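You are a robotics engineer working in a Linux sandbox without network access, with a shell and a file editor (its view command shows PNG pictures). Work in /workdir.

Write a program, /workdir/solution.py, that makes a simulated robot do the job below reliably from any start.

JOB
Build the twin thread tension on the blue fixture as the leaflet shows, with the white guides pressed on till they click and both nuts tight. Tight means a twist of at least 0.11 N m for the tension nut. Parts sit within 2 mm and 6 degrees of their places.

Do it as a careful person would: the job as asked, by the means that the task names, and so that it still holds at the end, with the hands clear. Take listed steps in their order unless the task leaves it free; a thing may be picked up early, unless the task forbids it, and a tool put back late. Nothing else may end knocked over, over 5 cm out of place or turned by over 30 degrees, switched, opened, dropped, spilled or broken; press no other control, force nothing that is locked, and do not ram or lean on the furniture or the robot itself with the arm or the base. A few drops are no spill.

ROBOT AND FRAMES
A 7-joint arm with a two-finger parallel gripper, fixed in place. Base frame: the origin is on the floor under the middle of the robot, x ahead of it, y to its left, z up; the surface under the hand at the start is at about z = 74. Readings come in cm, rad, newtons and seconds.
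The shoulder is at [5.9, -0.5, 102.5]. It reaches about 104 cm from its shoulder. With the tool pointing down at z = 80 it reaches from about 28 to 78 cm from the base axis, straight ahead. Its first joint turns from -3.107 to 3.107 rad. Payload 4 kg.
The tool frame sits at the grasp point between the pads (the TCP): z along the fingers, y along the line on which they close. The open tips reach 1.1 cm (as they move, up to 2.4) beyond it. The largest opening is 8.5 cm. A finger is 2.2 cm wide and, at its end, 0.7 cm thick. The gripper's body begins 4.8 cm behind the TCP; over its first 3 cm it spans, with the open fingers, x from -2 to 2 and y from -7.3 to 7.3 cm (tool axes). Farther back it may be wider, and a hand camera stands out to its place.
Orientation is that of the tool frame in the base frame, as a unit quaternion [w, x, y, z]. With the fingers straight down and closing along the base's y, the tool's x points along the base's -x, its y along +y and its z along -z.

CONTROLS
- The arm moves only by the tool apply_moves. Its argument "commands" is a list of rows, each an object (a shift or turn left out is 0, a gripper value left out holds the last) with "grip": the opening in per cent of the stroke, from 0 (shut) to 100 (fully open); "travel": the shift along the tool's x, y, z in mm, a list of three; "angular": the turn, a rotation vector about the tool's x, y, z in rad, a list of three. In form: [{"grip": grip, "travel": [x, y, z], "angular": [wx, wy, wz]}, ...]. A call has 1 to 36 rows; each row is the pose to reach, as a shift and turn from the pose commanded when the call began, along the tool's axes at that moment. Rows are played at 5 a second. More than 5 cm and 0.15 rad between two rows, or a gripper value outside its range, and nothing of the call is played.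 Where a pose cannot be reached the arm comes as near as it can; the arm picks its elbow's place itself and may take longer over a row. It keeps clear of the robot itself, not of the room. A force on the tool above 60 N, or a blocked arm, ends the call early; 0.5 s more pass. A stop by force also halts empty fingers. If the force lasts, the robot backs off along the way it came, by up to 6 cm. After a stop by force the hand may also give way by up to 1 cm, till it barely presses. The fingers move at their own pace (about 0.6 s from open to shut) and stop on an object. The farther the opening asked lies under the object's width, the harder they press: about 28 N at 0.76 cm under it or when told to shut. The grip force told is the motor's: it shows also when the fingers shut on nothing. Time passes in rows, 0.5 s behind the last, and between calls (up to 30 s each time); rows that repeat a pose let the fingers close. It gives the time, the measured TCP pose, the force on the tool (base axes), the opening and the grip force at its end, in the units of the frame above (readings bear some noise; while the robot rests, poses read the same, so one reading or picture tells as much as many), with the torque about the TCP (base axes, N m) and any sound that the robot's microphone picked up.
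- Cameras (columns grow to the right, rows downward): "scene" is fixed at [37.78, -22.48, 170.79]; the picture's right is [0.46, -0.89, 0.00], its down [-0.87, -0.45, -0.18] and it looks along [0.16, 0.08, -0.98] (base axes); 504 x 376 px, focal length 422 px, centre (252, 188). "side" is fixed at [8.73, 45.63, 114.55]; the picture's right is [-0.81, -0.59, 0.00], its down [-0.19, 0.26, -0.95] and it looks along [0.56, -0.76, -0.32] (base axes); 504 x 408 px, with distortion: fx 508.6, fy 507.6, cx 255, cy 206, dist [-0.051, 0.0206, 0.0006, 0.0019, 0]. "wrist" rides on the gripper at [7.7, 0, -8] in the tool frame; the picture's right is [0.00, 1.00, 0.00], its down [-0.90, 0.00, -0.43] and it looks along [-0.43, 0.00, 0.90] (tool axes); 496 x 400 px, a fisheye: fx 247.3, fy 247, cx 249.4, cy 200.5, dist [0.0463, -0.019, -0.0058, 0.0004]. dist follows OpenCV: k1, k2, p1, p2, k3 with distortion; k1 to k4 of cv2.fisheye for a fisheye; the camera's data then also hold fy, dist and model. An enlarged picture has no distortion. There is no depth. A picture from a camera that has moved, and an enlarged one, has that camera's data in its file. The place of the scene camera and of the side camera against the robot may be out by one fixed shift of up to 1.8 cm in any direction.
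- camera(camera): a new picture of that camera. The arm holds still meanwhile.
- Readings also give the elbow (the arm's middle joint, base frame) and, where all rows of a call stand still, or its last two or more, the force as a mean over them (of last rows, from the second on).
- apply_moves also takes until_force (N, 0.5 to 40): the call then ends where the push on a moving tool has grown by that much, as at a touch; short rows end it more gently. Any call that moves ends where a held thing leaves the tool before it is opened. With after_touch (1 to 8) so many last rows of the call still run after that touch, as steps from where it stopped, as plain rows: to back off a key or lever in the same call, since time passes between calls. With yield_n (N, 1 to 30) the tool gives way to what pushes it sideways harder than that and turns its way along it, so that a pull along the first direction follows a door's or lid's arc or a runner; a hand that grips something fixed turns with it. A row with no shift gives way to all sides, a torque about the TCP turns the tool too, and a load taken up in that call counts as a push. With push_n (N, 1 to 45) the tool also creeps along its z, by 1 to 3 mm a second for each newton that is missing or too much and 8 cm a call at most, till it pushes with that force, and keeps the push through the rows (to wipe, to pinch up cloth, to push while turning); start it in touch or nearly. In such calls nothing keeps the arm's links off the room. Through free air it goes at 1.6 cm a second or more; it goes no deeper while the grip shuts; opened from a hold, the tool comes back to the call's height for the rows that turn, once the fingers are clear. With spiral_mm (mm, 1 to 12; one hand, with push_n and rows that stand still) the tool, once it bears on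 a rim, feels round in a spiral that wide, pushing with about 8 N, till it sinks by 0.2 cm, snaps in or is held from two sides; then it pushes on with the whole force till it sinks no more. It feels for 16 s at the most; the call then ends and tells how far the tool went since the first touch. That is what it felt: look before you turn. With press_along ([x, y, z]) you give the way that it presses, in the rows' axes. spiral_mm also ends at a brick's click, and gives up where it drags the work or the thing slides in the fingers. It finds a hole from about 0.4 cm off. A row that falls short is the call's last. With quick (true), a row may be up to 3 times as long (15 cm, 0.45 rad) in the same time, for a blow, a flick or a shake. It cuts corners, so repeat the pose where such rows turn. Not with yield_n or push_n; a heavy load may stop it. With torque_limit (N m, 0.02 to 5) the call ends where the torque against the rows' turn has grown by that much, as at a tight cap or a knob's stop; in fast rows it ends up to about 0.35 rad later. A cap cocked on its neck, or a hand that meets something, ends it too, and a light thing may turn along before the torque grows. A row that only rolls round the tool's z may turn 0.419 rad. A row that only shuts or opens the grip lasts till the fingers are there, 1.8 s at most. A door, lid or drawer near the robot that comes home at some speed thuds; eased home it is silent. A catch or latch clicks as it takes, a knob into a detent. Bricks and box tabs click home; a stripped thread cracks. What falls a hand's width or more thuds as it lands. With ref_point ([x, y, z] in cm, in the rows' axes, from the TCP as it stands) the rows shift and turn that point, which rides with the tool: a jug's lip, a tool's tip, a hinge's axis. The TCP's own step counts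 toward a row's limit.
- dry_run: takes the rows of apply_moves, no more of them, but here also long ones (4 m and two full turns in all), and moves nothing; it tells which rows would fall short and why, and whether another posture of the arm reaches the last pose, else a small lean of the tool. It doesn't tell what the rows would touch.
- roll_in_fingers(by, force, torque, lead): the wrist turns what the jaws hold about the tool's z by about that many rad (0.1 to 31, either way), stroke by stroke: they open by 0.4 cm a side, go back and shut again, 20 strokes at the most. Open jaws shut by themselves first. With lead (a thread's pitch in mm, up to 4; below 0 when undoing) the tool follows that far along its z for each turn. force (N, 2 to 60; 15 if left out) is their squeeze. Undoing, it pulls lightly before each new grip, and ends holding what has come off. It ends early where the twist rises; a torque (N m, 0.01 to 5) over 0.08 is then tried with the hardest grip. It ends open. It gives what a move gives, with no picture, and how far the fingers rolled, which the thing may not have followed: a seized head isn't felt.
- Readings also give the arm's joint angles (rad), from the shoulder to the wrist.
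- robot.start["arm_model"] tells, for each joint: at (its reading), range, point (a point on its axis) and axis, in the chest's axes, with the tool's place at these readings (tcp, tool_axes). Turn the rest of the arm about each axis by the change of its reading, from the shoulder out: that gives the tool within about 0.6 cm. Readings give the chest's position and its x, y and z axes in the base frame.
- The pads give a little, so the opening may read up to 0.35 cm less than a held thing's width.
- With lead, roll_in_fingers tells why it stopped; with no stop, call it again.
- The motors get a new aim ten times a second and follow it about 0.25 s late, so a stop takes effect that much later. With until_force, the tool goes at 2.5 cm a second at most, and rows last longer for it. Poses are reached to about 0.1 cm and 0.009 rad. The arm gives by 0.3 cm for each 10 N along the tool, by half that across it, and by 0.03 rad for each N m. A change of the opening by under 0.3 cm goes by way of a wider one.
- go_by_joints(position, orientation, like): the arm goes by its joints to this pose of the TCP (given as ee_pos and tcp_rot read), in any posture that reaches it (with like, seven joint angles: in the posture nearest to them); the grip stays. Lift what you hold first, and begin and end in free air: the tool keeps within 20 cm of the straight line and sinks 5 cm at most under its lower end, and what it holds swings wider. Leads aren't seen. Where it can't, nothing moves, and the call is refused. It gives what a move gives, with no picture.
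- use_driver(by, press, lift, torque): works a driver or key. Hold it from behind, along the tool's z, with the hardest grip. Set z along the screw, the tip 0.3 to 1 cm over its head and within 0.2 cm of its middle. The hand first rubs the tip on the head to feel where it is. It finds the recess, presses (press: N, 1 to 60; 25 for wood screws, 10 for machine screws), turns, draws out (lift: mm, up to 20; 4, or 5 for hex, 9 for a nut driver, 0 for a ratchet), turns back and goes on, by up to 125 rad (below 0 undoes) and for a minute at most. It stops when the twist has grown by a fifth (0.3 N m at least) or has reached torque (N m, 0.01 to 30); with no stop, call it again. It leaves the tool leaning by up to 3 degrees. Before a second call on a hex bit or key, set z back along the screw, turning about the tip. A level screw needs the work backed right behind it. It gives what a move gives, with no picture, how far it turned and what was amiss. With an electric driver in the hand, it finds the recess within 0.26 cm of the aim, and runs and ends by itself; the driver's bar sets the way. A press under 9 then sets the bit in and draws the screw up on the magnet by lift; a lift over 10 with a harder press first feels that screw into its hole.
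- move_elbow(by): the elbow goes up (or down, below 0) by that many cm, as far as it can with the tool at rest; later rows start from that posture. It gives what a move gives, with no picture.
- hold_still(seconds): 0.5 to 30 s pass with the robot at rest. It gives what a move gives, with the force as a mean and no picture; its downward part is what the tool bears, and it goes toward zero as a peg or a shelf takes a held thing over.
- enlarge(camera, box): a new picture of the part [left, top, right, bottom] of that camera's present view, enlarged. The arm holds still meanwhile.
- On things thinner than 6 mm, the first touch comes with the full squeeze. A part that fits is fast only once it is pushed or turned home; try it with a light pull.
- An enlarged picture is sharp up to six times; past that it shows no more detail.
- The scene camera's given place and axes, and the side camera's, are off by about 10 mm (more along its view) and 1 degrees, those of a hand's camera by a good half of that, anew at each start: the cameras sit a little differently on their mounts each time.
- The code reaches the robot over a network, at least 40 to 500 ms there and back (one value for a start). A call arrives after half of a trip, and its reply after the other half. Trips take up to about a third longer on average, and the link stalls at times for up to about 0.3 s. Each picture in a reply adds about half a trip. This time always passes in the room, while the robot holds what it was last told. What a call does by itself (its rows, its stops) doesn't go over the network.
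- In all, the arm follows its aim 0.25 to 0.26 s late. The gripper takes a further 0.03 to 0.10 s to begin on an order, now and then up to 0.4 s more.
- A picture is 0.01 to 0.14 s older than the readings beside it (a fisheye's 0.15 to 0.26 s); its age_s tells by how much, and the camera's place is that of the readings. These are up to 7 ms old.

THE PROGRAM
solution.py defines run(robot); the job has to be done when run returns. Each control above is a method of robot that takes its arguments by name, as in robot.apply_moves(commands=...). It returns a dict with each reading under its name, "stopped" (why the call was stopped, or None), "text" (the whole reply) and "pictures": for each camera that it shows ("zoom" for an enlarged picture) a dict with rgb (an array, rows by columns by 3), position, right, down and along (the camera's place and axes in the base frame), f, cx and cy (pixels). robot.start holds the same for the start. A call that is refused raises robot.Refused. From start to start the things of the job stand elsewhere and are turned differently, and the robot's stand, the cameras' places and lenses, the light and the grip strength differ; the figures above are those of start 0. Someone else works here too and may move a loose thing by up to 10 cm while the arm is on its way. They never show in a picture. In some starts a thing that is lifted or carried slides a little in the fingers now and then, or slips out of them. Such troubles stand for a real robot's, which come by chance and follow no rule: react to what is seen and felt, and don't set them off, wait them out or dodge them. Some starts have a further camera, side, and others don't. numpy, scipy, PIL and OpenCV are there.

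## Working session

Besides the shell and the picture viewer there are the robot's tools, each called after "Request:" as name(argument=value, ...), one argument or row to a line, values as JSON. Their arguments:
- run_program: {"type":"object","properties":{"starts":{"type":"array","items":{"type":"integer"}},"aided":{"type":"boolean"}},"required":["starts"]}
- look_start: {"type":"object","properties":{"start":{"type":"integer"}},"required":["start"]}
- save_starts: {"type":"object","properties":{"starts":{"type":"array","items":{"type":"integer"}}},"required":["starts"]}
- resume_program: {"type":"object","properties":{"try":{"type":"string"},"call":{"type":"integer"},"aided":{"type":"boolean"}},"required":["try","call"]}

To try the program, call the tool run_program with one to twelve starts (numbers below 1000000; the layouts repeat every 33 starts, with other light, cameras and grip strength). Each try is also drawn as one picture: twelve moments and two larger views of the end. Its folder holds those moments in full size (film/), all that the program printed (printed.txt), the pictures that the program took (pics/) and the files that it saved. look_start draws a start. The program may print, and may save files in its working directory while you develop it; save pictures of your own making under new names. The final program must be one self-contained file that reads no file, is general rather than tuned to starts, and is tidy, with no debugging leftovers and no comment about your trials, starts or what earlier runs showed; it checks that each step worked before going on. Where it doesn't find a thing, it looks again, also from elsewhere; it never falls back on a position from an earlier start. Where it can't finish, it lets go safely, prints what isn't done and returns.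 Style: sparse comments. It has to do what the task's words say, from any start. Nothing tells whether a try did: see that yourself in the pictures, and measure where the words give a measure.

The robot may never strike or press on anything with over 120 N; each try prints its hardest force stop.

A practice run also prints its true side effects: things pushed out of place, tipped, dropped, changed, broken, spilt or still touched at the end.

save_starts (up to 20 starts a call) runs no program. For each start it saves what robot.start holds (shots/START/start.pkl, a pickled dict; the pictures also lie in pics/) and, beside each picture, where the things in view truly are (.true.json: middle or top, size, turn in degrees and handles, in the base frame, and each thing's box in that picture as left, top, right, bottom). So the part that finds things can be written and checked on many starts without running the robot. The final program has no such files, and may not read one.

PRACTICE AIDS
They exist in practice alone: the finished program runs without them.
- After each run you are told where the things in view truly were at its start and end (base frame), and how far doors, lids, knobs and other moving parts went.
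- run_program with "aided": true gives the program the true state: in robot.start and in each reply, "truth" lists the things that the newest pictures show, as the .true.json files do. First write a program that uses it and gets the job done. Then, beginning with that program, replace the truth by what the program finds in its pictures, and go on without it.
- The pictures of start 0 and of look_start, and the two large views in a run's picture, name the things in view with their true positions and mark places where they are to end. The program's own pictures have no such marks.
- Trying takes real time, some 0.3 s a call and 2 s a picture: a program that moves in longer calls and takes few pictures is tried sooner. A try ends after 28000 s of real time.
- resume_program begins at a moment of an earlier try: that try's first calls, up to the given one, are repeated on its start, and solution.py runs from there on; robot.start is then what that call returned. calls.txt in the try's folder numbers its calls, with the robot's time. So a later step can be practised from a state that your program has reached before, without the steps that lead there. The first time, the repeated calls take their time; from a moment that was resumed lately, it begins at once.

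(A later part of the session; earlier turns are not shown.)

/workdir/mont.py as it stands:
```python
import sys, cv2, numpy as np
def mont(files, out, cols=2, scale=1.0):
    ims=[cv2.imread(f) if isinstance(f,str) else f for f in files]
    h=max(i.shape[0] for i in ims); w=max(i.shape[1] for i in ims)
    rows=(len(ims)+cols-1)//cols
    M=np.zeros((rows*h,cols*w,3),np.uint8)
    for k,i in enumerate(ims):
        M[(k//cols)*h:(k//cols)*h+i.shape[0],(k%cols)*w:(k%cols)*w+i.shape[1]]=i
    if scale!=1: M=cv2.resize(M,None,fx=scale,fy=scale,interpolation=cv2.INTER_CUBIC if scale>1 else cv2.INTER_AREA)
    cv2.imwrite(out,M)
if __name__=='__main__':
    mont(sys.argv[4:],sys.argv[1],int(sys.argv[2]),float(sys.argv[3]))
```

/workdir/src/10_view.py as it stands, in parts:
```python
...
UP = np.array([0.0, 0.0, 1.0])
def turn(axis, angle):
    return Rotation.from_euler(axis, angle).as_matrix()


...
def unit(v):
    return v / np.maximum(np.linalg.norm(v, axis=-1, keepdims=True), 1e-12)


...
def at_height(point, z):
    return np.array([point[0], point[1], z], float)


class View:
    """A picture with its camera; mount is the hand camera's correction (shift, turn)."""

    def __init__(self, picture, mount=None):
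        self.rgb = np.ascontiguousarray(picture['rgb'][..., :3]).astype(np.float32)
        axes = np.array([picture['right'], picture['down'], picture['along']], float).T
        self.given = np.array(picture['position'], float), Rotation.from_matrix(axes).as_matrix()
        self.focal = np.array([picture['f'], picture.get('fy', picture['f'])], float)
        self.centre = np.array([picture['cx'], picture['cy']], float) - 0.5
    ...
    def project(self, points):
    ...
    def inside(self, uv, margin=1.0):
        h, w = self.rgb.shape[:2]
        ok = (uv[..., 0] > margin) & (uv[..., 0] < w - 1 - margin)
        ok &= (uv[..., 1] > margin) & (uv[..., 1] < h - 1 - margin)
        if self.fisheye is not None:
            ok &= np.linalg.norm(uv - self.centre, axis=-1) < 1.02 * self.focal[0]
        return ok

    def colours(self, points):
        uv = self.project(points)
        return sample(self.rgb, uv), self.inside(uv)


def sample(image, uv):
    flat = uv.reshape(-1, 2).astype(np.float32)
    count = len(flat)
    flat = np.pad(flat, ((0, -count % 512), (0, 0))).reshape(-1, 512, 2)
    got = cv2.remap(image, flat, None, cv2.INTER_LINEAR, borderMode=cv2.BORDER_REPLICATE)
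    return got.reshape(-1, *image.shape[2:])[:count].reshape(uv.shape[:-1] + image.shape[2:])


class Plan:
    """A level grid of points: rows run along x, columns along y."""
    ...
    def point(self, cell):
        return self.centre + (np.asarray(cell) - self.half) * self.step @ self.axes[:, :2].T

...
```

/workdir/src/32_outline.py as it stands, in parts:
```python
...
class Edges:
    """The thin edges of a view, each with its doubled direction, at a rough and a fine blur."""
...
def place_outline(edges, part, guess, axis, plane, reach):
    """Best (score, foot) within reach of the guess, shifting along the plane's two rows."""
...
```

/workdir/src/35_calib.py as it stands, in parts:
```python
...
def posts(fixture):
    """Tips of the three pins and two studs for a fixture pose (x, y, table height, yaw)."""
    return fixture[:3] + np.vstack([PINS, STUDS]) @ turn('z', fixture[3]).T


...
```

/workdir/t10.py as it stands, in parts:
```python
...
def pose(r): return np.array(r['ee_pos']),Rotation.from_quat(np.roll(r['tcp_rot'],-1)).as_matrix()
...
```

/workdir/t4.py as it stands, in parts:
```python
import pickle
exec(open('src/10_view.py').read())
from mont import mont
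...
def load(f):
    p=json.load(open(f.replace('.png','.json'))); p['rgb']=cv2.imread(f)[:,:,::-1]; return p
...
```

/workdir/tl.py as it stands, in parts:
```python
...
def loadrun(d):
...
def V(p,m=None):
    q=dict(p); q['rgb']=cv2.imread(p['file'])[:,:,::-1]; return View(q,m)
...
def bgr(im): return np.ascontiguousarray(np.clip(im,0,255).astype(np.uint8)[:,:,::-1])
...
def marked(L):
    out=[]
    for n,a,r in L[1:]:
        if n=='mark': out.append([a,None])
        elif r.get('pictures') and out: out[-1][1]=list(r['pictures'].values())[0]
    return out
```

View /workdir/tmp/a.png

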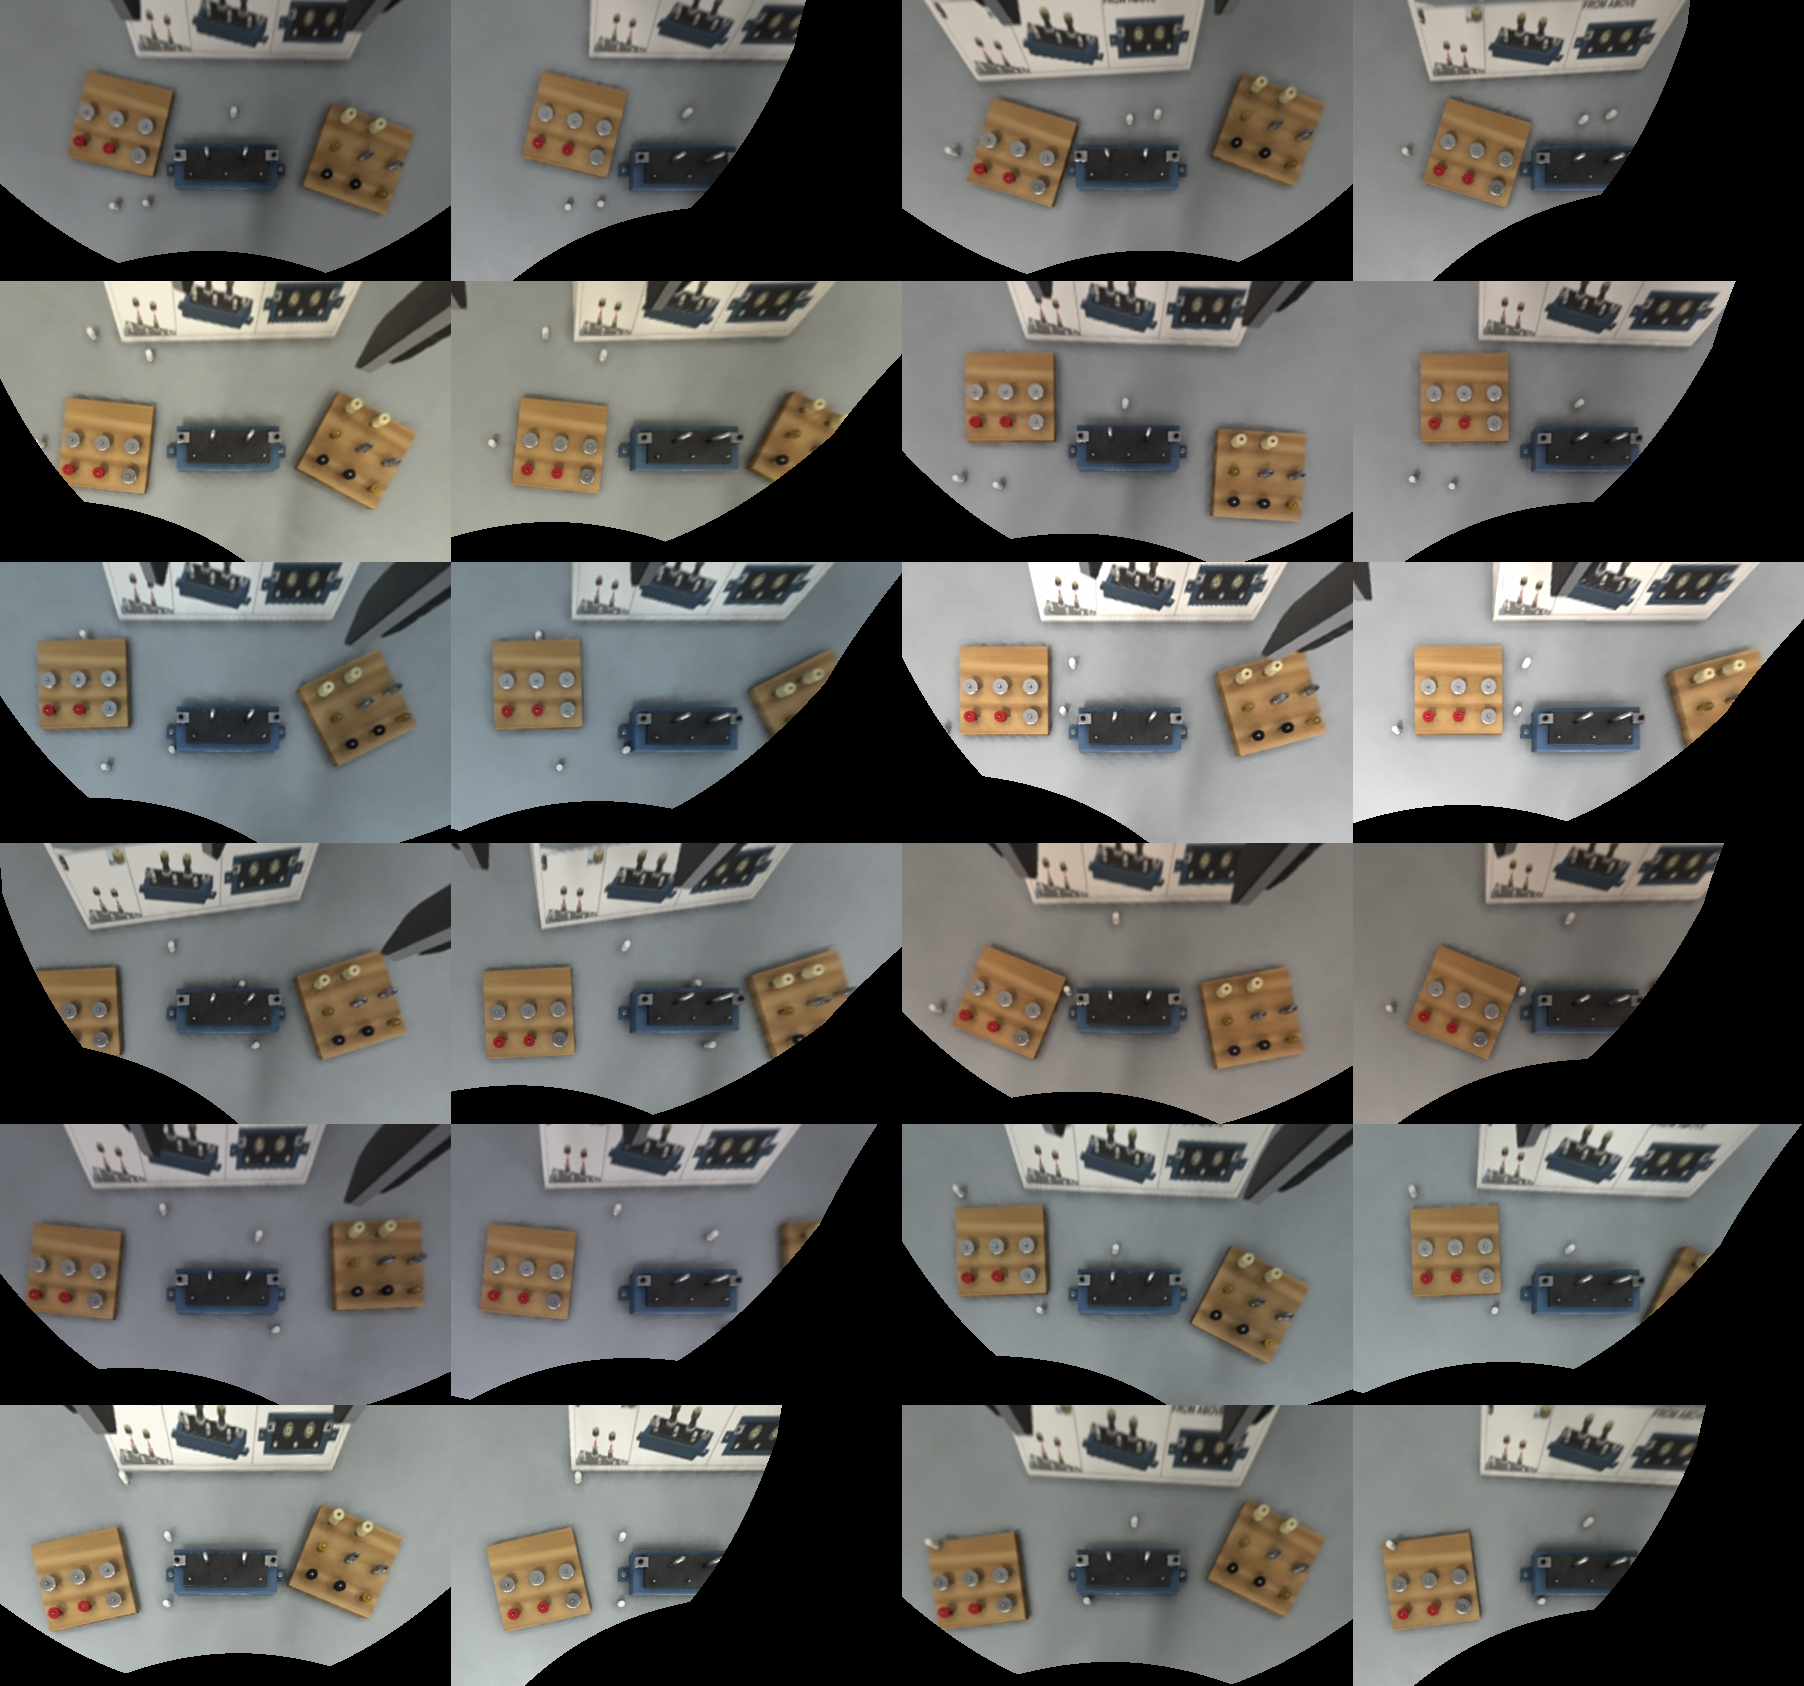

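```bash
cd /workdir; cat > src/30_find.py <<'EOF'


def tints(rgb, valid):
    """Log brightness, blueness and redness against the table, which fills most of a wide view."""
    logs = np.log(rgb + 8.0)
    light = logs.mean(-1)
    plain = valid & (light > np.percentile(light[valid], 35))
    logs = logs - np.median(logs[plain], axis=0)
    return logs.mean(-1), logs[..., 2] - logs[..., 0], logs[..., 0] - logs[..., 1]


def ramp(value, low, high):
    return np.clip((value - low) / (high - low), 0, 1)


def share(mask):
    return mask / mask.sum()


def weigh(layer, weights):
    return cv2.filter2D(layer.astype(np.float32), -1, weights.astype(np.float32), borderType=cv2.BORDER_CONSTANT)


def match(layers, plan, template, size, yaws):
    """Best (score, place, yaw) of a template, a function of local x and y that weighs each layer."""
    reach = int(size / plan.step)
    cells = np.moveaxis(np.mgrid[-reach:reach + 1, -reach:reach + 1], 0, -1) * plan.step
    best = (-np.inf, None, None)
    for yaw in yaws:
        local = cells @ (plan.axes.T @ turn('z', yaw))[:2, :2]
        score = sum(map(weigh, layers, template(local[..., 0], local[..., 1])))
        cell = np.unravel_index(score.argmax(), score.shape)
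        if score[cell] > best[0]:
            best = score[cell], plan.point(cell), yaw
    return best


def fixture_template(x, y):
    plate = (abs(x) < 3.0) & (abs(y) < 7.5)
    block = (abs(x) < 4.2) & (abs(y) < 9.3)
    around = (abs(x) < 7.0) & (abs(y) < 11.0) & ~block
    return share(block & ~plate) - 0.5 * share(plate) - 0.5 * share(around), share(plate) - share(around)


def find_fixture(view):
    """(score, pose) of the blue block with its dark plate; a pose is x, y, table height and yaw."""
    plan = Plan(at_height(view.position + [12, 0, 0], TABLE + BLOCK), (38, 58), 0.3)
    rgb, valid = view.colours(plan.points)
    light, blue, _ = tints(rgb, valid)
    layers = ramp(blue, 0.15, 0.4) * valid, ramp(-light, 0.3, 0.7) * valid * 0.5
    score, place, yaw = match(layers, plan, fixture_template, 12.5, np.radians(np.arange(-88, 92, 4)))
    return score, np.r_[place[:2], TABLE, yaw]


def board_template(x, y):
    out = np.maximum(abs(x), abs(y)) - BOARD_HALF
    return [share(ramp(out, 0.1, -0.1) * (out > -1.2)) - share(ramp(out, -0.1, 0.1) * (out < 1.2))]


def find_boards(view, table):
    """(score, pose) of each wooden board that is wholly in view."""
    plan = Plan(at_height(view.position + [14, 0, 0], table + BOARD), (32, 42), 0.25)
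    rgb, valid = view.colours(plan.points)
    _, blue, _ = tints(rgb, valid)
    wood, boards = np.where(valid, ramp(-blue, 0.3, 0.55), 0.5), []
    for _ in range(2):
        _, place, yaw = match([wood], plan, board_template, 14, np.radians(np.arange(-45, 45, 5)))
        wood[np.linalg.norm(plan.points - place, axis=-1) < 11] = 0
        near = Plan(place, 15, 0.1)
        fine = ramp(-np.interp(0, [0], [0]) - sample(blue, plan.cell(near.points)[..., ::-1]), 0.3, 0.55)
        seen = view.colours(near.points)[1]
        score, place, yaw = match([np.where(seen, fine, 0.5)], near, board_template, 14, yaw + np.radians(np.arange(-4, 4.1, 1)))
        if score > 0.65:
            boards.append((score, np.r_[place[:2], table, yaw]))
    return boards


def leaflet_template(x, y):
    along = abs(y) < LEAFLET_HALF
    margin = along & (x > 0) & (x < 0.9)
    ends = (abs(abs(y) - LEAFLET_HALF - 2.0) < 1.5) & (x > 0) & (x < 0.9)
    return [share(margin) - 0.75 * share(along & (x < 0) & (x > -1.5)) - 0.25 * share(ends)]


def find_leaflet(view, fixture):
    """(score, pose) of the lower edge of the leaflet, which leans back behind the fixture."""
    plan = Plan(fixture[:3] + turn('z', fixture[3]) @ [22, 0, 0], (20, 42), 0.2, fixture[3])
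    rgb, valid = view.colours(plan.points)
    white = ramp(tints(rgb, valid)[0], -0.1, 0.35) * valid
    score, place, yaw = match([white], plan, leaflet_template, 26, fixture[3] + np.radians(np.arange(-30, 31, 1.5)))
    return score, np.r_[place, yaw]
EOF
sed -i 's/-np.interp(0, \[0\], \[0\]) - sample/-sample/' src/30_find.py
cat > src/15_const.py <<'EOF'


TABLE = 74.0
STROKE = 8.5
TIP = 2.44
BOARD, PEG, BLOCK, PLATE = 1.4, 2.4, 2.9, 3.4
BOARD_HALF, PEG_PITCH = 8.4, 5.6
LEAFLET_HALF = 21.5
PINS = np.array([[-1.9, y, 4.17] for y in (-6.2, 0.0, 6.2)])
STUDS = np.array([[0.9, y, 7.54] for y in (-3.1, 3.1)])
PIN_END, STUD_END = 0.125, 0.2
EOF
cat > t14.py <<'EOF'
exec(open('tl.py').read())
res=pickle.load(open('tmp/cal010.pkl','rb')); ims=[]; out={}
for s in range(12):
    M=marked(loadrun(f'runs/010_start{s}')); m,fx=res[s]
    vs=[V(p,m) for a,p in M if a[0]=='over']
    t=time.time()
    print(s,'fix',np.round(find_fixture(vs[0])[0],2))
    for v in vs:
        B=find_boards(v,fx[2]); sc,lf=find_leaflet(v,fx)
        print('   L %.2f'%sc,(lf-fx)[[0,1,3]],*['B %.2f %s'%(a,b[[0,1,3]]) for a,b in B])
    sc,lf=find_leaflet(vs[0],fx)
    best=[]
    u,w=np.meshgrid(np.arange(.5,12,.1),np.arange(-15,20,.1),indexing='ij')
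    for al in np.arange(.3,.9,.02):
        P=lf[:3]+(np.stack([u*np.sin(al),w,u*np.cos(al)],-1))@turn('z',lf[3]).T
        a,oa=vs[0].colours(P); b,ob=vs[1].colours(P); ok=oa&ob
        best.append((np.corrcoef(a.mean(-1)[ok],b.mean(-1)[ok])[0,1],al))
    print('   slope',np.round(max(best),2),round(time.time()-t,1))
EOF
python3 t14.py
```

```text
0 fix 0.96
   L 0.47 [22.794 -3.839  0.   ] B 0.86 [64.661  4.897 -0.244] B 0.83 [ 57.911 -40.353  -0.332]
   L 0.36 [22.793 -4.239  0.   ] B 0.89 [64.748  5.278 -0.244]
   L 0.55 [22.795 -3.039  0.   ] B 0.88 [ 58.128 -40.721  -0.332]
   slope [0.84 0.44] 9.8
1 fix 0.97
   L 0.76 [19.186  8.632  0.052] B 0.82 [ 63.508 -36.946  -0.349] B 0.86 [59.408  9.904 -0.297]
   L 0.61 [19.186  8.432  0.052] B 0.90 [59.5   10.208 -0.297]
   L 0.70 [19.184  9.432  0.052] B 0.86 [ 63.658 -37.322  -0.349]
   slope [0.9  0.42] 9.6
2 fix 1.0
   L 0.60 [22.601 -0.773  0.026] B 0.82 [62.048 13.067 -0.105] B 0.82 [ 60.998 -34.633  -0.506]
   L 0.54 [22.601 -0.973  0.026] B 0.91 [62.125 13.379 -0.105]
   L 0.53 [22.4   -0.173  0.026] B 0.88 [ 61.08  -35.071  -0.506]
   slope [0.89 0.4 ] 9.0
3 fix 0.96
   L 0.48 [21.798 -1.241 -0.026] B 0.86 [66.178  2.408  0.   ] B 0.83 [ 51.428 -44.942  -0.07 ]
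   L 0.45 [21.797 -1.641 -0.026] B 0.90 [66.184  2.618  0.   ]
   L 0.63 [22.     0.158 -0.026] B 0.87 [ 51.436 -45.367  -0.07 ]
   slope [0.83 0.46] 10.0
4 fix 1.01
   L 0.65 [22.599 -0.435  0.   ] B 0.85 [65.035 22.315  0.035] B 0.82 [ 60.435 -29.735   0.471]
   L 0.67 [22.599 -0.835  0.   ] B 0.90 [65.075 22.618  0.035]
   L 0.63 [ 22.585 -10.035   0.   ] B 0.90 [ 60.648 -30.291   0.471]
   slope [0.77 0.3 ] 9.0
5 fix 1.01
   L 0.55 [22.405 -4.174  0.   ] B 0.88 [63.921 13.666  0.   ] B 0.71 [ 61.571 -36.884   0.262]
   L 0.54 [22.606 -4.774  0.   ] B 0.91 [63.992 13.898  0.   ]
   L 0.56 [ 22.414 -11.974   0.   ] B 0.88 [ 61.655 -37.574   0.262]
   slope [0.83 0.44] 8.8
6 fix 0.99
   L 0.66 [19.789  6.235  0.131] B 0.81 [ 62.482 -38.585   0.314]
   L 0.64 [20.19   5.436  0.157] B 0.90 [61.161 14.292  0.052]
   L 0.39 [ 22.22  -11.36    0.131] B 0.90 [ 62.581 -39.111   0.314]
   slope [0.8  0.42] 9.9
7 fix 0.93
   L 0.46 [22.401  0.966  0.026] B 0.84 [ 54.976 -43.466   0.192] B 0.86 [58.026  2.534 -0.384]
   L 0.50 [22.595 -3.434  0.026] B 0.90 [58.119  2.829 -0.384]
   L 0.62 [22.598 -1.634  0.026] B 0.89 [ 55.156 -43.927   0.192]
   slope [0.83 0.44] 8.8
8 fix 1.04
   L 0.69 [21.805  5.177  0.026] B 0.82 [60.249 28.888 -0.105] B 0.79 [ 61.499 -28.762   0.035]
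   L 0.66 [21.805  4.777  0.026] B 0.91 [60.301 29.378 -0.105]
   L 0.52 [21.992 -8.023  0.   ] B 0.87 [ 61.619 -29.252   0.035]
   slope [0.89 0.36] 9.8
9 fix 1.01
   L 0.64 [20.401 -0.583 -0.052] B 0.87 [64.156 19.294  0.035] B 0.83 [ 53.806 -28.206  -0.489]
   L 0.63 [20.601 -1.382 -0.026] B 0.91 [64.215 19.561  0.035]
   L 0.59 [20.007 -7.783 -0.052] B 0.89 [ 53.937 -28.498  -0.489]
   slope [0.91 0.42] 8.6
10 fix 1.01
   L 0.56 [21.2  -0.03  0.  ] B 0.84 [55.077 16.832  0.227] B 0.84 [ 58.427 -32.918  -0.384]
   L 0.48 [21.205  3.77   0.   ] B 0.90 [55.192 17.253  0.227]
   L 0.64 [21.201  0.57   0.   ] B 0.88 [ 58.617 -33.188  -0.401]
   slope [0.89 0.46] 9.5
11 fix 0.95
   L 0.58 [19.002 -1.575 -0.052] B 0.83 [ 58.916 -41.392  -0.454] B 0.80 [54.766 13.608  0.122]
   L 0.44 [19.202 -1.775 -0.052] B 0.87 [54.894 14.016  0.122]
   L 0.61 [19.001 -0.575 -0.052] B 0.87 [ 59.142 -41.768  -0.454]
   slope [0.84 0.46] 8.6
```

```bash
cd /workdir; python3 - <<'EOF'
s=open('src/30_find.py').read()
a=s.index('def find_boards')
s=s[:a]+'''def find_boards(view, table):
    """(score, pose) of each wooden board that is wholly in view."""
    plan = Plan(at_height(view.position + [14, 0, 0], table + BOARD / 2), (32, 42), 0.2)
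    rgb, valid = view.colours(plan.points)
    wood, boards = np.where(valid, ramp(-tints(rgb, valid)[1], 0.3, 0.55), 0.5), []
    for _ in range(2):
        yaw = match([wood], plan, board_template, 14, np.radians(np.arange(-45, 45, 5)))[2]
        score, place, yaw = match([wood], plan, board_template, 14, yaw + np.radians(np.arange(-3, 3.1, 1)))
        wood[np.linalg.norm(plan.points - place, axis=-1) < 11] = 0
        if score > 0.65:
            boards.append((score, np.r_[place[:2], table, yaw]))
    return boards


def leaflet_template(x, y):
    return [share(ramp(abs(x), 0.3, 0.0) * (abs(y) < LEAFLET_HALF))]


def find_leaflet(view, fixture):
    """(score, pose) of the white lower edge of the leaflet, which leans back behind the fixture."""
    plan = Plan(placed(fixture, [22, 0, 0]), (20, 42), 0.2, fixture[3])
    rgb, valid = view.colours(plan.points)
    light = tints(rgb, valid)[0]
    front = np.max([np.roll(light, rows, 0) for rows in range(2, 10)], axis=0)
    edge = np.where(valid, ramp(np.roll(light, -2, 0) - front, 0.0, 0.2), 0.3)
    score, place, yaw = match([edge], plan, leaflet_template, 23, fixture[3] + np.radians(np.arange(-30, 31, 1)))
    return score, np.r_[place, yaw]


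def pegs(board):
    return placed(board, [[i * PEG_PITCH, j * PEG_PITCH, PEG] for i in (-1, 0, 1) for j in (-1, 0, 1)])


def face_colour(view, part, foot, axis=UP):
    """Median log colour of the ring round the part's hole."""
    angle = np.linspace(0, 2 * np.pi, 24, endpoint=False)[:, None]
    across = unit(np.cross(axis, view.position - foot))
    ring = np.cos(angle) * across + np.sin(angle) * np.cross(axis, across)
    points = foot + part.height * axis + np.multiply.outer(np.linspace(*part.face, 4), ring)
    return np.median(np.log(view.colours(points)[0] + 8.0), axis=(0, 1))
'''
s=s.replace("cv2.filter2D(layer.astype(np.float32), -1, weights.astype(np.float32), borderType=cv2.BORDER_CONSTANT)","cv2.filter2D(layer.astype(np.float32), -1, weights.astype(np.float32), borderType=cv2.BORDER_CONSTANT)")
open('src/30_find.py','w').write(s)
s=open('src/10_view.py').read()
s=s.replace('''class View:''','''def placed(pose, local):
    """Base-frame points of a thing standing at the pose (x, y, z, yaw)."""
    return pose[:3] + np.asarray(local, float) @ turn('z', pose[3]).T


def relative(pose, points):
    return (points - pose[:3]) @ turn('z', pose[3])


class View:''')
open('src/10_view.py','w').write(s)
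s=open('src/35_calib.py').read()
s=s.replace("return fixture[:3] + np.vstack([PINS, STUDS]) @ turn('z', fixture[3]).T","return placed(fixture, np.vstack([PINS, STUDS]))")
open('src/35_calib.py','w').write(s)
EOF
cat > src/16_parts.py <<'EOF'


class Part(NamedTuple):
    """A round part. Its outline is rings (radius, height, side seen) and flanks (radius, height, radius, height)."""
    name: str
    radius: float
    height: float
    girth: float  # opening that the grip reads on it
    overlap: float  # how far the fingertips reach below its foot
    face: tuple  # radii between which its top shows its colour
    rings: tuple
    flanks: tuple = ()


ALL, NEAR, FAR = (0.0, np.pi), (0.0, 1.35), (np.pi, 1.35)
GUIDE = Part('guide', 0.65, 1.8, 1.27, -0.4, (0.1, 0.4),
             ((0.5, 1.8, ALL), (0.66, 0.08, NEAR), (0.57, 0.88, NEAR)), ((0.63, 0.95, 0.63, 1.5), (0.65, 0.1, 0.65, 0.4)))
FELT = Part('felt washer', 1.03, 0.35, 2.04, 0.55, (0.5, 0.85),
            ((1.0, 0.35, ALL), (1.02, 0.02, NEAR), (0.335, 0.35, ALL)))
DISC = Part('tension disc', 1.4, 0.33, 2.69, 0.55, (0.5, 0.9),
            ((1.4, 0.15, ALL), (0.335, 0.23, ALL)))
CUP = Part('spring cup', 0.97, 0.5, 1.9, 0.5, (0.5, 0.8),
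           ((0.965, 0.5, FAR), (0.955, 0.03, NEAR), (0.34, 0.41, ALL)))
SPRING = Part('spring', 0.88, 1.4, 1.69, 0.5, (0.35, 0.58),
              ((0.62, 1.35, FAR), (0.82, 0.1, NEAR), (0.485, 1.27, ALL)), ((0.86, 0.15, 0.64, 1.3),))
WASHER = Part('stop washer', 0.84, 0.3, 1.62, 0.55, (0.48, 0.7),
              ((0.835, 0.3, ALL), (0.83, 0.0, NEAR), (0.335, 0.3, ALL)))
NUT = Part('nut', 1.09, 1.35, 2.07, 0.3, (0.48, 0.78),
           ((0.9, 1.35, ALL), (1.085, 0.1, NEAR), (0.33, 1.35, ALL)), ((1.06, 0.1, 1.06, 1.2),))
STACK = ((FELT, 0.0), (DISC, 0.35), (DISC, 0.68), (CUP, 1.0), (SPRING, 1.4), (WASHER, 2.8), (NUT, 3.1))
EOF
cat >> tl.py <<'EOF'
def truth(s):
    T={}
    for f in glob.glob(f'shots/{s}/pics/*.true.json'):
        for t in json.load(open(f))['things']: T[(t['name'],)+tuple(t['centre'])]=t
    return list(T.values())
KIND={'felt washer':FELT,'tension disc':DISC,'spring cup':CUP,'tension spring':SPRING,'stop washer':WASHER,'tension nut':NUT,'thread guide':GUIDE}
EOF
cat > t14.py <<'EOF'
exec(open('tl.py').read())
res=pickle.load(open('tmp/cal010.pkl','rb')); out={}; C={}; LEVEL=np.eye(3)[:2]
for s in range(12):
    M=marked(loadrun(f'runs/010_start{s}')); m,fx=res[s]
    vs=[V(p,m) for a,p in M if a[0]=='over']; zs=[V(p,m) for a,p in M if a[0]=='board']
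    Ls=[find_leaflet(v,fx) for v in vs]
    print(s,*['L %.2f %s'%(sc,np.round((lf-fx)[[0,1,3]],2)) for sc,lf in Ls])
    Bs=[max(find_boards(v,fx[2]),key=lambda b:b[0])[1] for v in vs[1:]]
    out[s]=Ls[0][1],Bs
    for z,b in zip(zs,Bs):
        e=Edges(z,b[:3]); 
        rgb,ok=z.colours(Plan(placed(b,[0,0,BOARD]),7.5,.3,b[3]).points); wood=np.median(np.log(rgb[ok]+8),axis=0)
        for P in pegs(b):
            t=[t for t in truth(s) if np.linalg.norm(np.array(t['centre'])[:2]-P[:2])<1.2]
            if not z.inside(z.project(P),25): continue
            name=t[0]['name'] if t else 'none'
            sc={k:place_outline(e,p,P,UP,LEVEL,.6) for k,p in KIND.items() if p is not GUIDE}
            if t:
                c=face_colour(z,KIND[name],sc[name][1])-wood
                C.setdefault(name,[]).append(np.r_[c.mean(),c[2]-c[0],c[0]-c[1],sc[name][0],max(v[0] for k,v in sc.items() if k!=name),np.linalg.norm(sc[name][1][:2]-t[0]['centre'][:2]),np.linalg.norm(P[:2]-t[0]['centre'][:2])])
            elif max(v[0] for v in sc.values())<.45: C.setdefault('none',[]).append(np.r_[0,0,0,max(v[0] for v in sc.values()),0,0,0])
for k,v in C.items():
    v=np.array(v); print(k,len(v),'\n  min',v.min(0),'\n  med',np.median(v,0),'\n  max',v.max(0))
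pickle.dump(out,open('tmp/lay010.pkl','wb'))
EOF
python3 t14.py
```

```text
0 L 0.98 [22.59 -3.64  0.  ] L 0.93 [22.39 -4.04 -0.02] L 0.99 [22.59 -3.04 -0.02]
1 L 1.00 [19.19  8.83  0.05] L 0.99 [19.19  8.43  0.05] L 0.91 [19.18  9.43  0.05]
2 L 0.97 [22.6  -0.57  0.02] L 0.98 [22.6  -0.97  0.03] L 0.83 [22.4  -0.17  0.02]
3 L 0.99 [21.8  -1.04 -0.03] L 0.99 [21.8  -1.44 -0.03] L 1.00 [21.8  -0.44 -0.03]
4 L 1.00 [22.6  -0.03  0.  ] L 1.00 [22.6  -0.43  0.  ] L 0.83 [22.6   0.37  0.  ]
5 L 0.99 [22.4  -3.97  0.  ] L 0.99 [22.61 -4.37  0.  ] L 0.86 [22.4  -3.57  0.  ]
6 L 1.00 [19.79  6.24  0.14] L 1.00 [19.99  5.84  0.14] L 0.69 [19.59  6.84  0.14]
7 L 0.92 [22.4  -2.43  0.02] L 0.99 [22.6  -3.03  0.02] L 0.99 [22.6  -1.83  0.02]
8 L 0.99 [21.81  5.38  0.02] L 0.99 [21.81  4.78  0.03] L 0.77 [21.81  5.98  0.02]
9 L 0.98 [20.4  -0.58 -0.05] L 1.00 [20.4  -1.18 -0.03] L 0.84 [20.4  -0.18 -0.05]
10 L 0.96 [21.2  -0.03  0.  ] L 0.90 [21.2  -0.43  0.  ] L 0.97 [21.2   0.17  0.  ]
11 L 1.00 [19.   -1.38 -0.05] L 0.94 [19.2  -1.38 -0.05] L 0.99 [19.   -0.78 -0.05]
tension disc 48 
  min [-0.203  0.545 -0.234  0.7    0.355  0.006  0.007] 
  med [ 0.125  0.58  -0.217  0.775  0.444  0.055  0.148] 
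  max [ 0.25   0.603 -0.199  0.877  0.562  0.134  0.379]
felt washer 24 
  min [-0.561 -0.675  1.11   0.529  0.498  0.021  0.039] 
  med [-0.547 -0.654  1.128  0.605  0.572  0.09   0.13 ] 
  max [-0.524 -0.634  1.15   0.684  0.683  0.139  0.33 ]
none 48 
  min [0.    0.    0.    0.104 0.    0.    0.   ] 
  med [0.    0.    0.    0.165 0.    0.    0.   ] 
  max [0.    0.    0.    0.266 0.    0.    0.   ]
stop washer 24 
  min [-0.645 -0.694 -0.018  0.587  0.388  0.02   0.036] 
  med [-0.319 -0.625  0.019  0.675  0.458  0.1    0.122] 
  max [-0.001 -0.561  0.04   0.769  0.52   0.151  0.293]
spring cup 24 
  min [-1.377  0.654 -0.263  0.58   0.558  0.028  0.014] 
  med [-1.249  0.676 -0.241  0.618  0.607  0.071  0.142] 
  max [-1.144  0.694 -0.229  0.7    0.674  0.132  0.282]
tension spring 24 
  min [-0.286  0.442 -0.212  0.403  0.319  0.025  0.018] 
  med [-0.188  0.507 -0.189  0.508  0.419  0.087  0.143] 
  max [-0.118  0.548 -0.138  0.596  0.61   0.128  0.301]
tension nut 12 
  min [ 0.46   0.281 -0.185  0.628  0.614  0.014  0.077] 
  med [ 0.491  0.296 -0.177  0.669  0.719  0.083  0.154] 
  max [ 0.563  0.32  -0.162  0.695  0.798  0.125  0.311]
```

```bash
cd /workdir; cat > t15.py <<'EOF'
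exec(open('tl.py').read())
res=pickle.load(open('tmp/cal010.pkl','rb')); s=10
L=loadrun(f'runs/010_start{s}'); print(L[0][2]['arm_model'])
M=marked(L); m,fx=res[s]; vs=[V(p,m) for a,p in M if a[0]=='cal']
ims=[]
def box(im,v,lo,hi):
    c=np.array([[x,y,z] for x in (lo[0],hi[0]) for y in (lo[1],hi[1]) for z in (lo[2],hi[2])]); u=v.project(placed(fx,c))
    for i in range(8):
        for b in (1,2,4):
            if not i&b: cv2.line(im,tuple(int(x*1.5+.25) for x in u[i]),tuple(int(x*1.5+.25) for x in u[i|b]),(0,255,0),1)
for v in (vs[0],vs[1],vs[2]):
    im=cv2.resize(bgr(v.rgb),None,fx=1.5,fy=1.5)
    box(im,v,(-4.2,-9.2,0),(4.2,9.2,2.9)); box(im,v,(.4,7,2.9),(2.4,9.2,4.1)); box(im,v,(.4,-9.2,2.9),(2.4,-7,4.1)); box(im,v,(-1.3,-11.6,0),(1.3,11.6,.6))
    ims.append(im)
mont(ims,'tmp/a.png',3,.85)
EOF
python3 t15.py
```

```text
{'at': [0.11641, 0.50231, 0.74438, 1.38195, -0.33894, 1.38527, -2.51432], 'range': [[-3.05433, 3.05433], [-2.19911, 2.19911], [-3.05433, 3.05433], [0.03491, 2.53073], [-3.05433, 3.05433], [-2.04204, 2.04204], [-3.05433, 3.05433]], 'point': [[6.0, 0.0, -12.84], [6.06, -0.53, 0.0], [16.2, 0.01, 18.44], [26.58, 1.7, 36.67], [43.49, -9.82, 32.64], [51.94, -15.92, 30.7], [51.97, -15.9, 13.95]], 'axis': [[0.0, 0.0, 1.0], [-0.1162, 0.9932, 0.0], [-0.4783, -0.0559, -0.8764], [0.5043, 0.7995, -0.3262], [-0.796, 0.5769, 0.1833], [0.5869, 0.8096, 0.0006], [-0.0013, 0.0002, 1.0]], 'slides': [False, False, False, False, False, False, False], 'tcp': [51.99, -15.91, -0.25], 'tool_axes': [[-1.0, 0.0001, -0.0013], [0.0001, 1.0, -0.0002], [0.0013, -0.0002, -1.0]]}
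```

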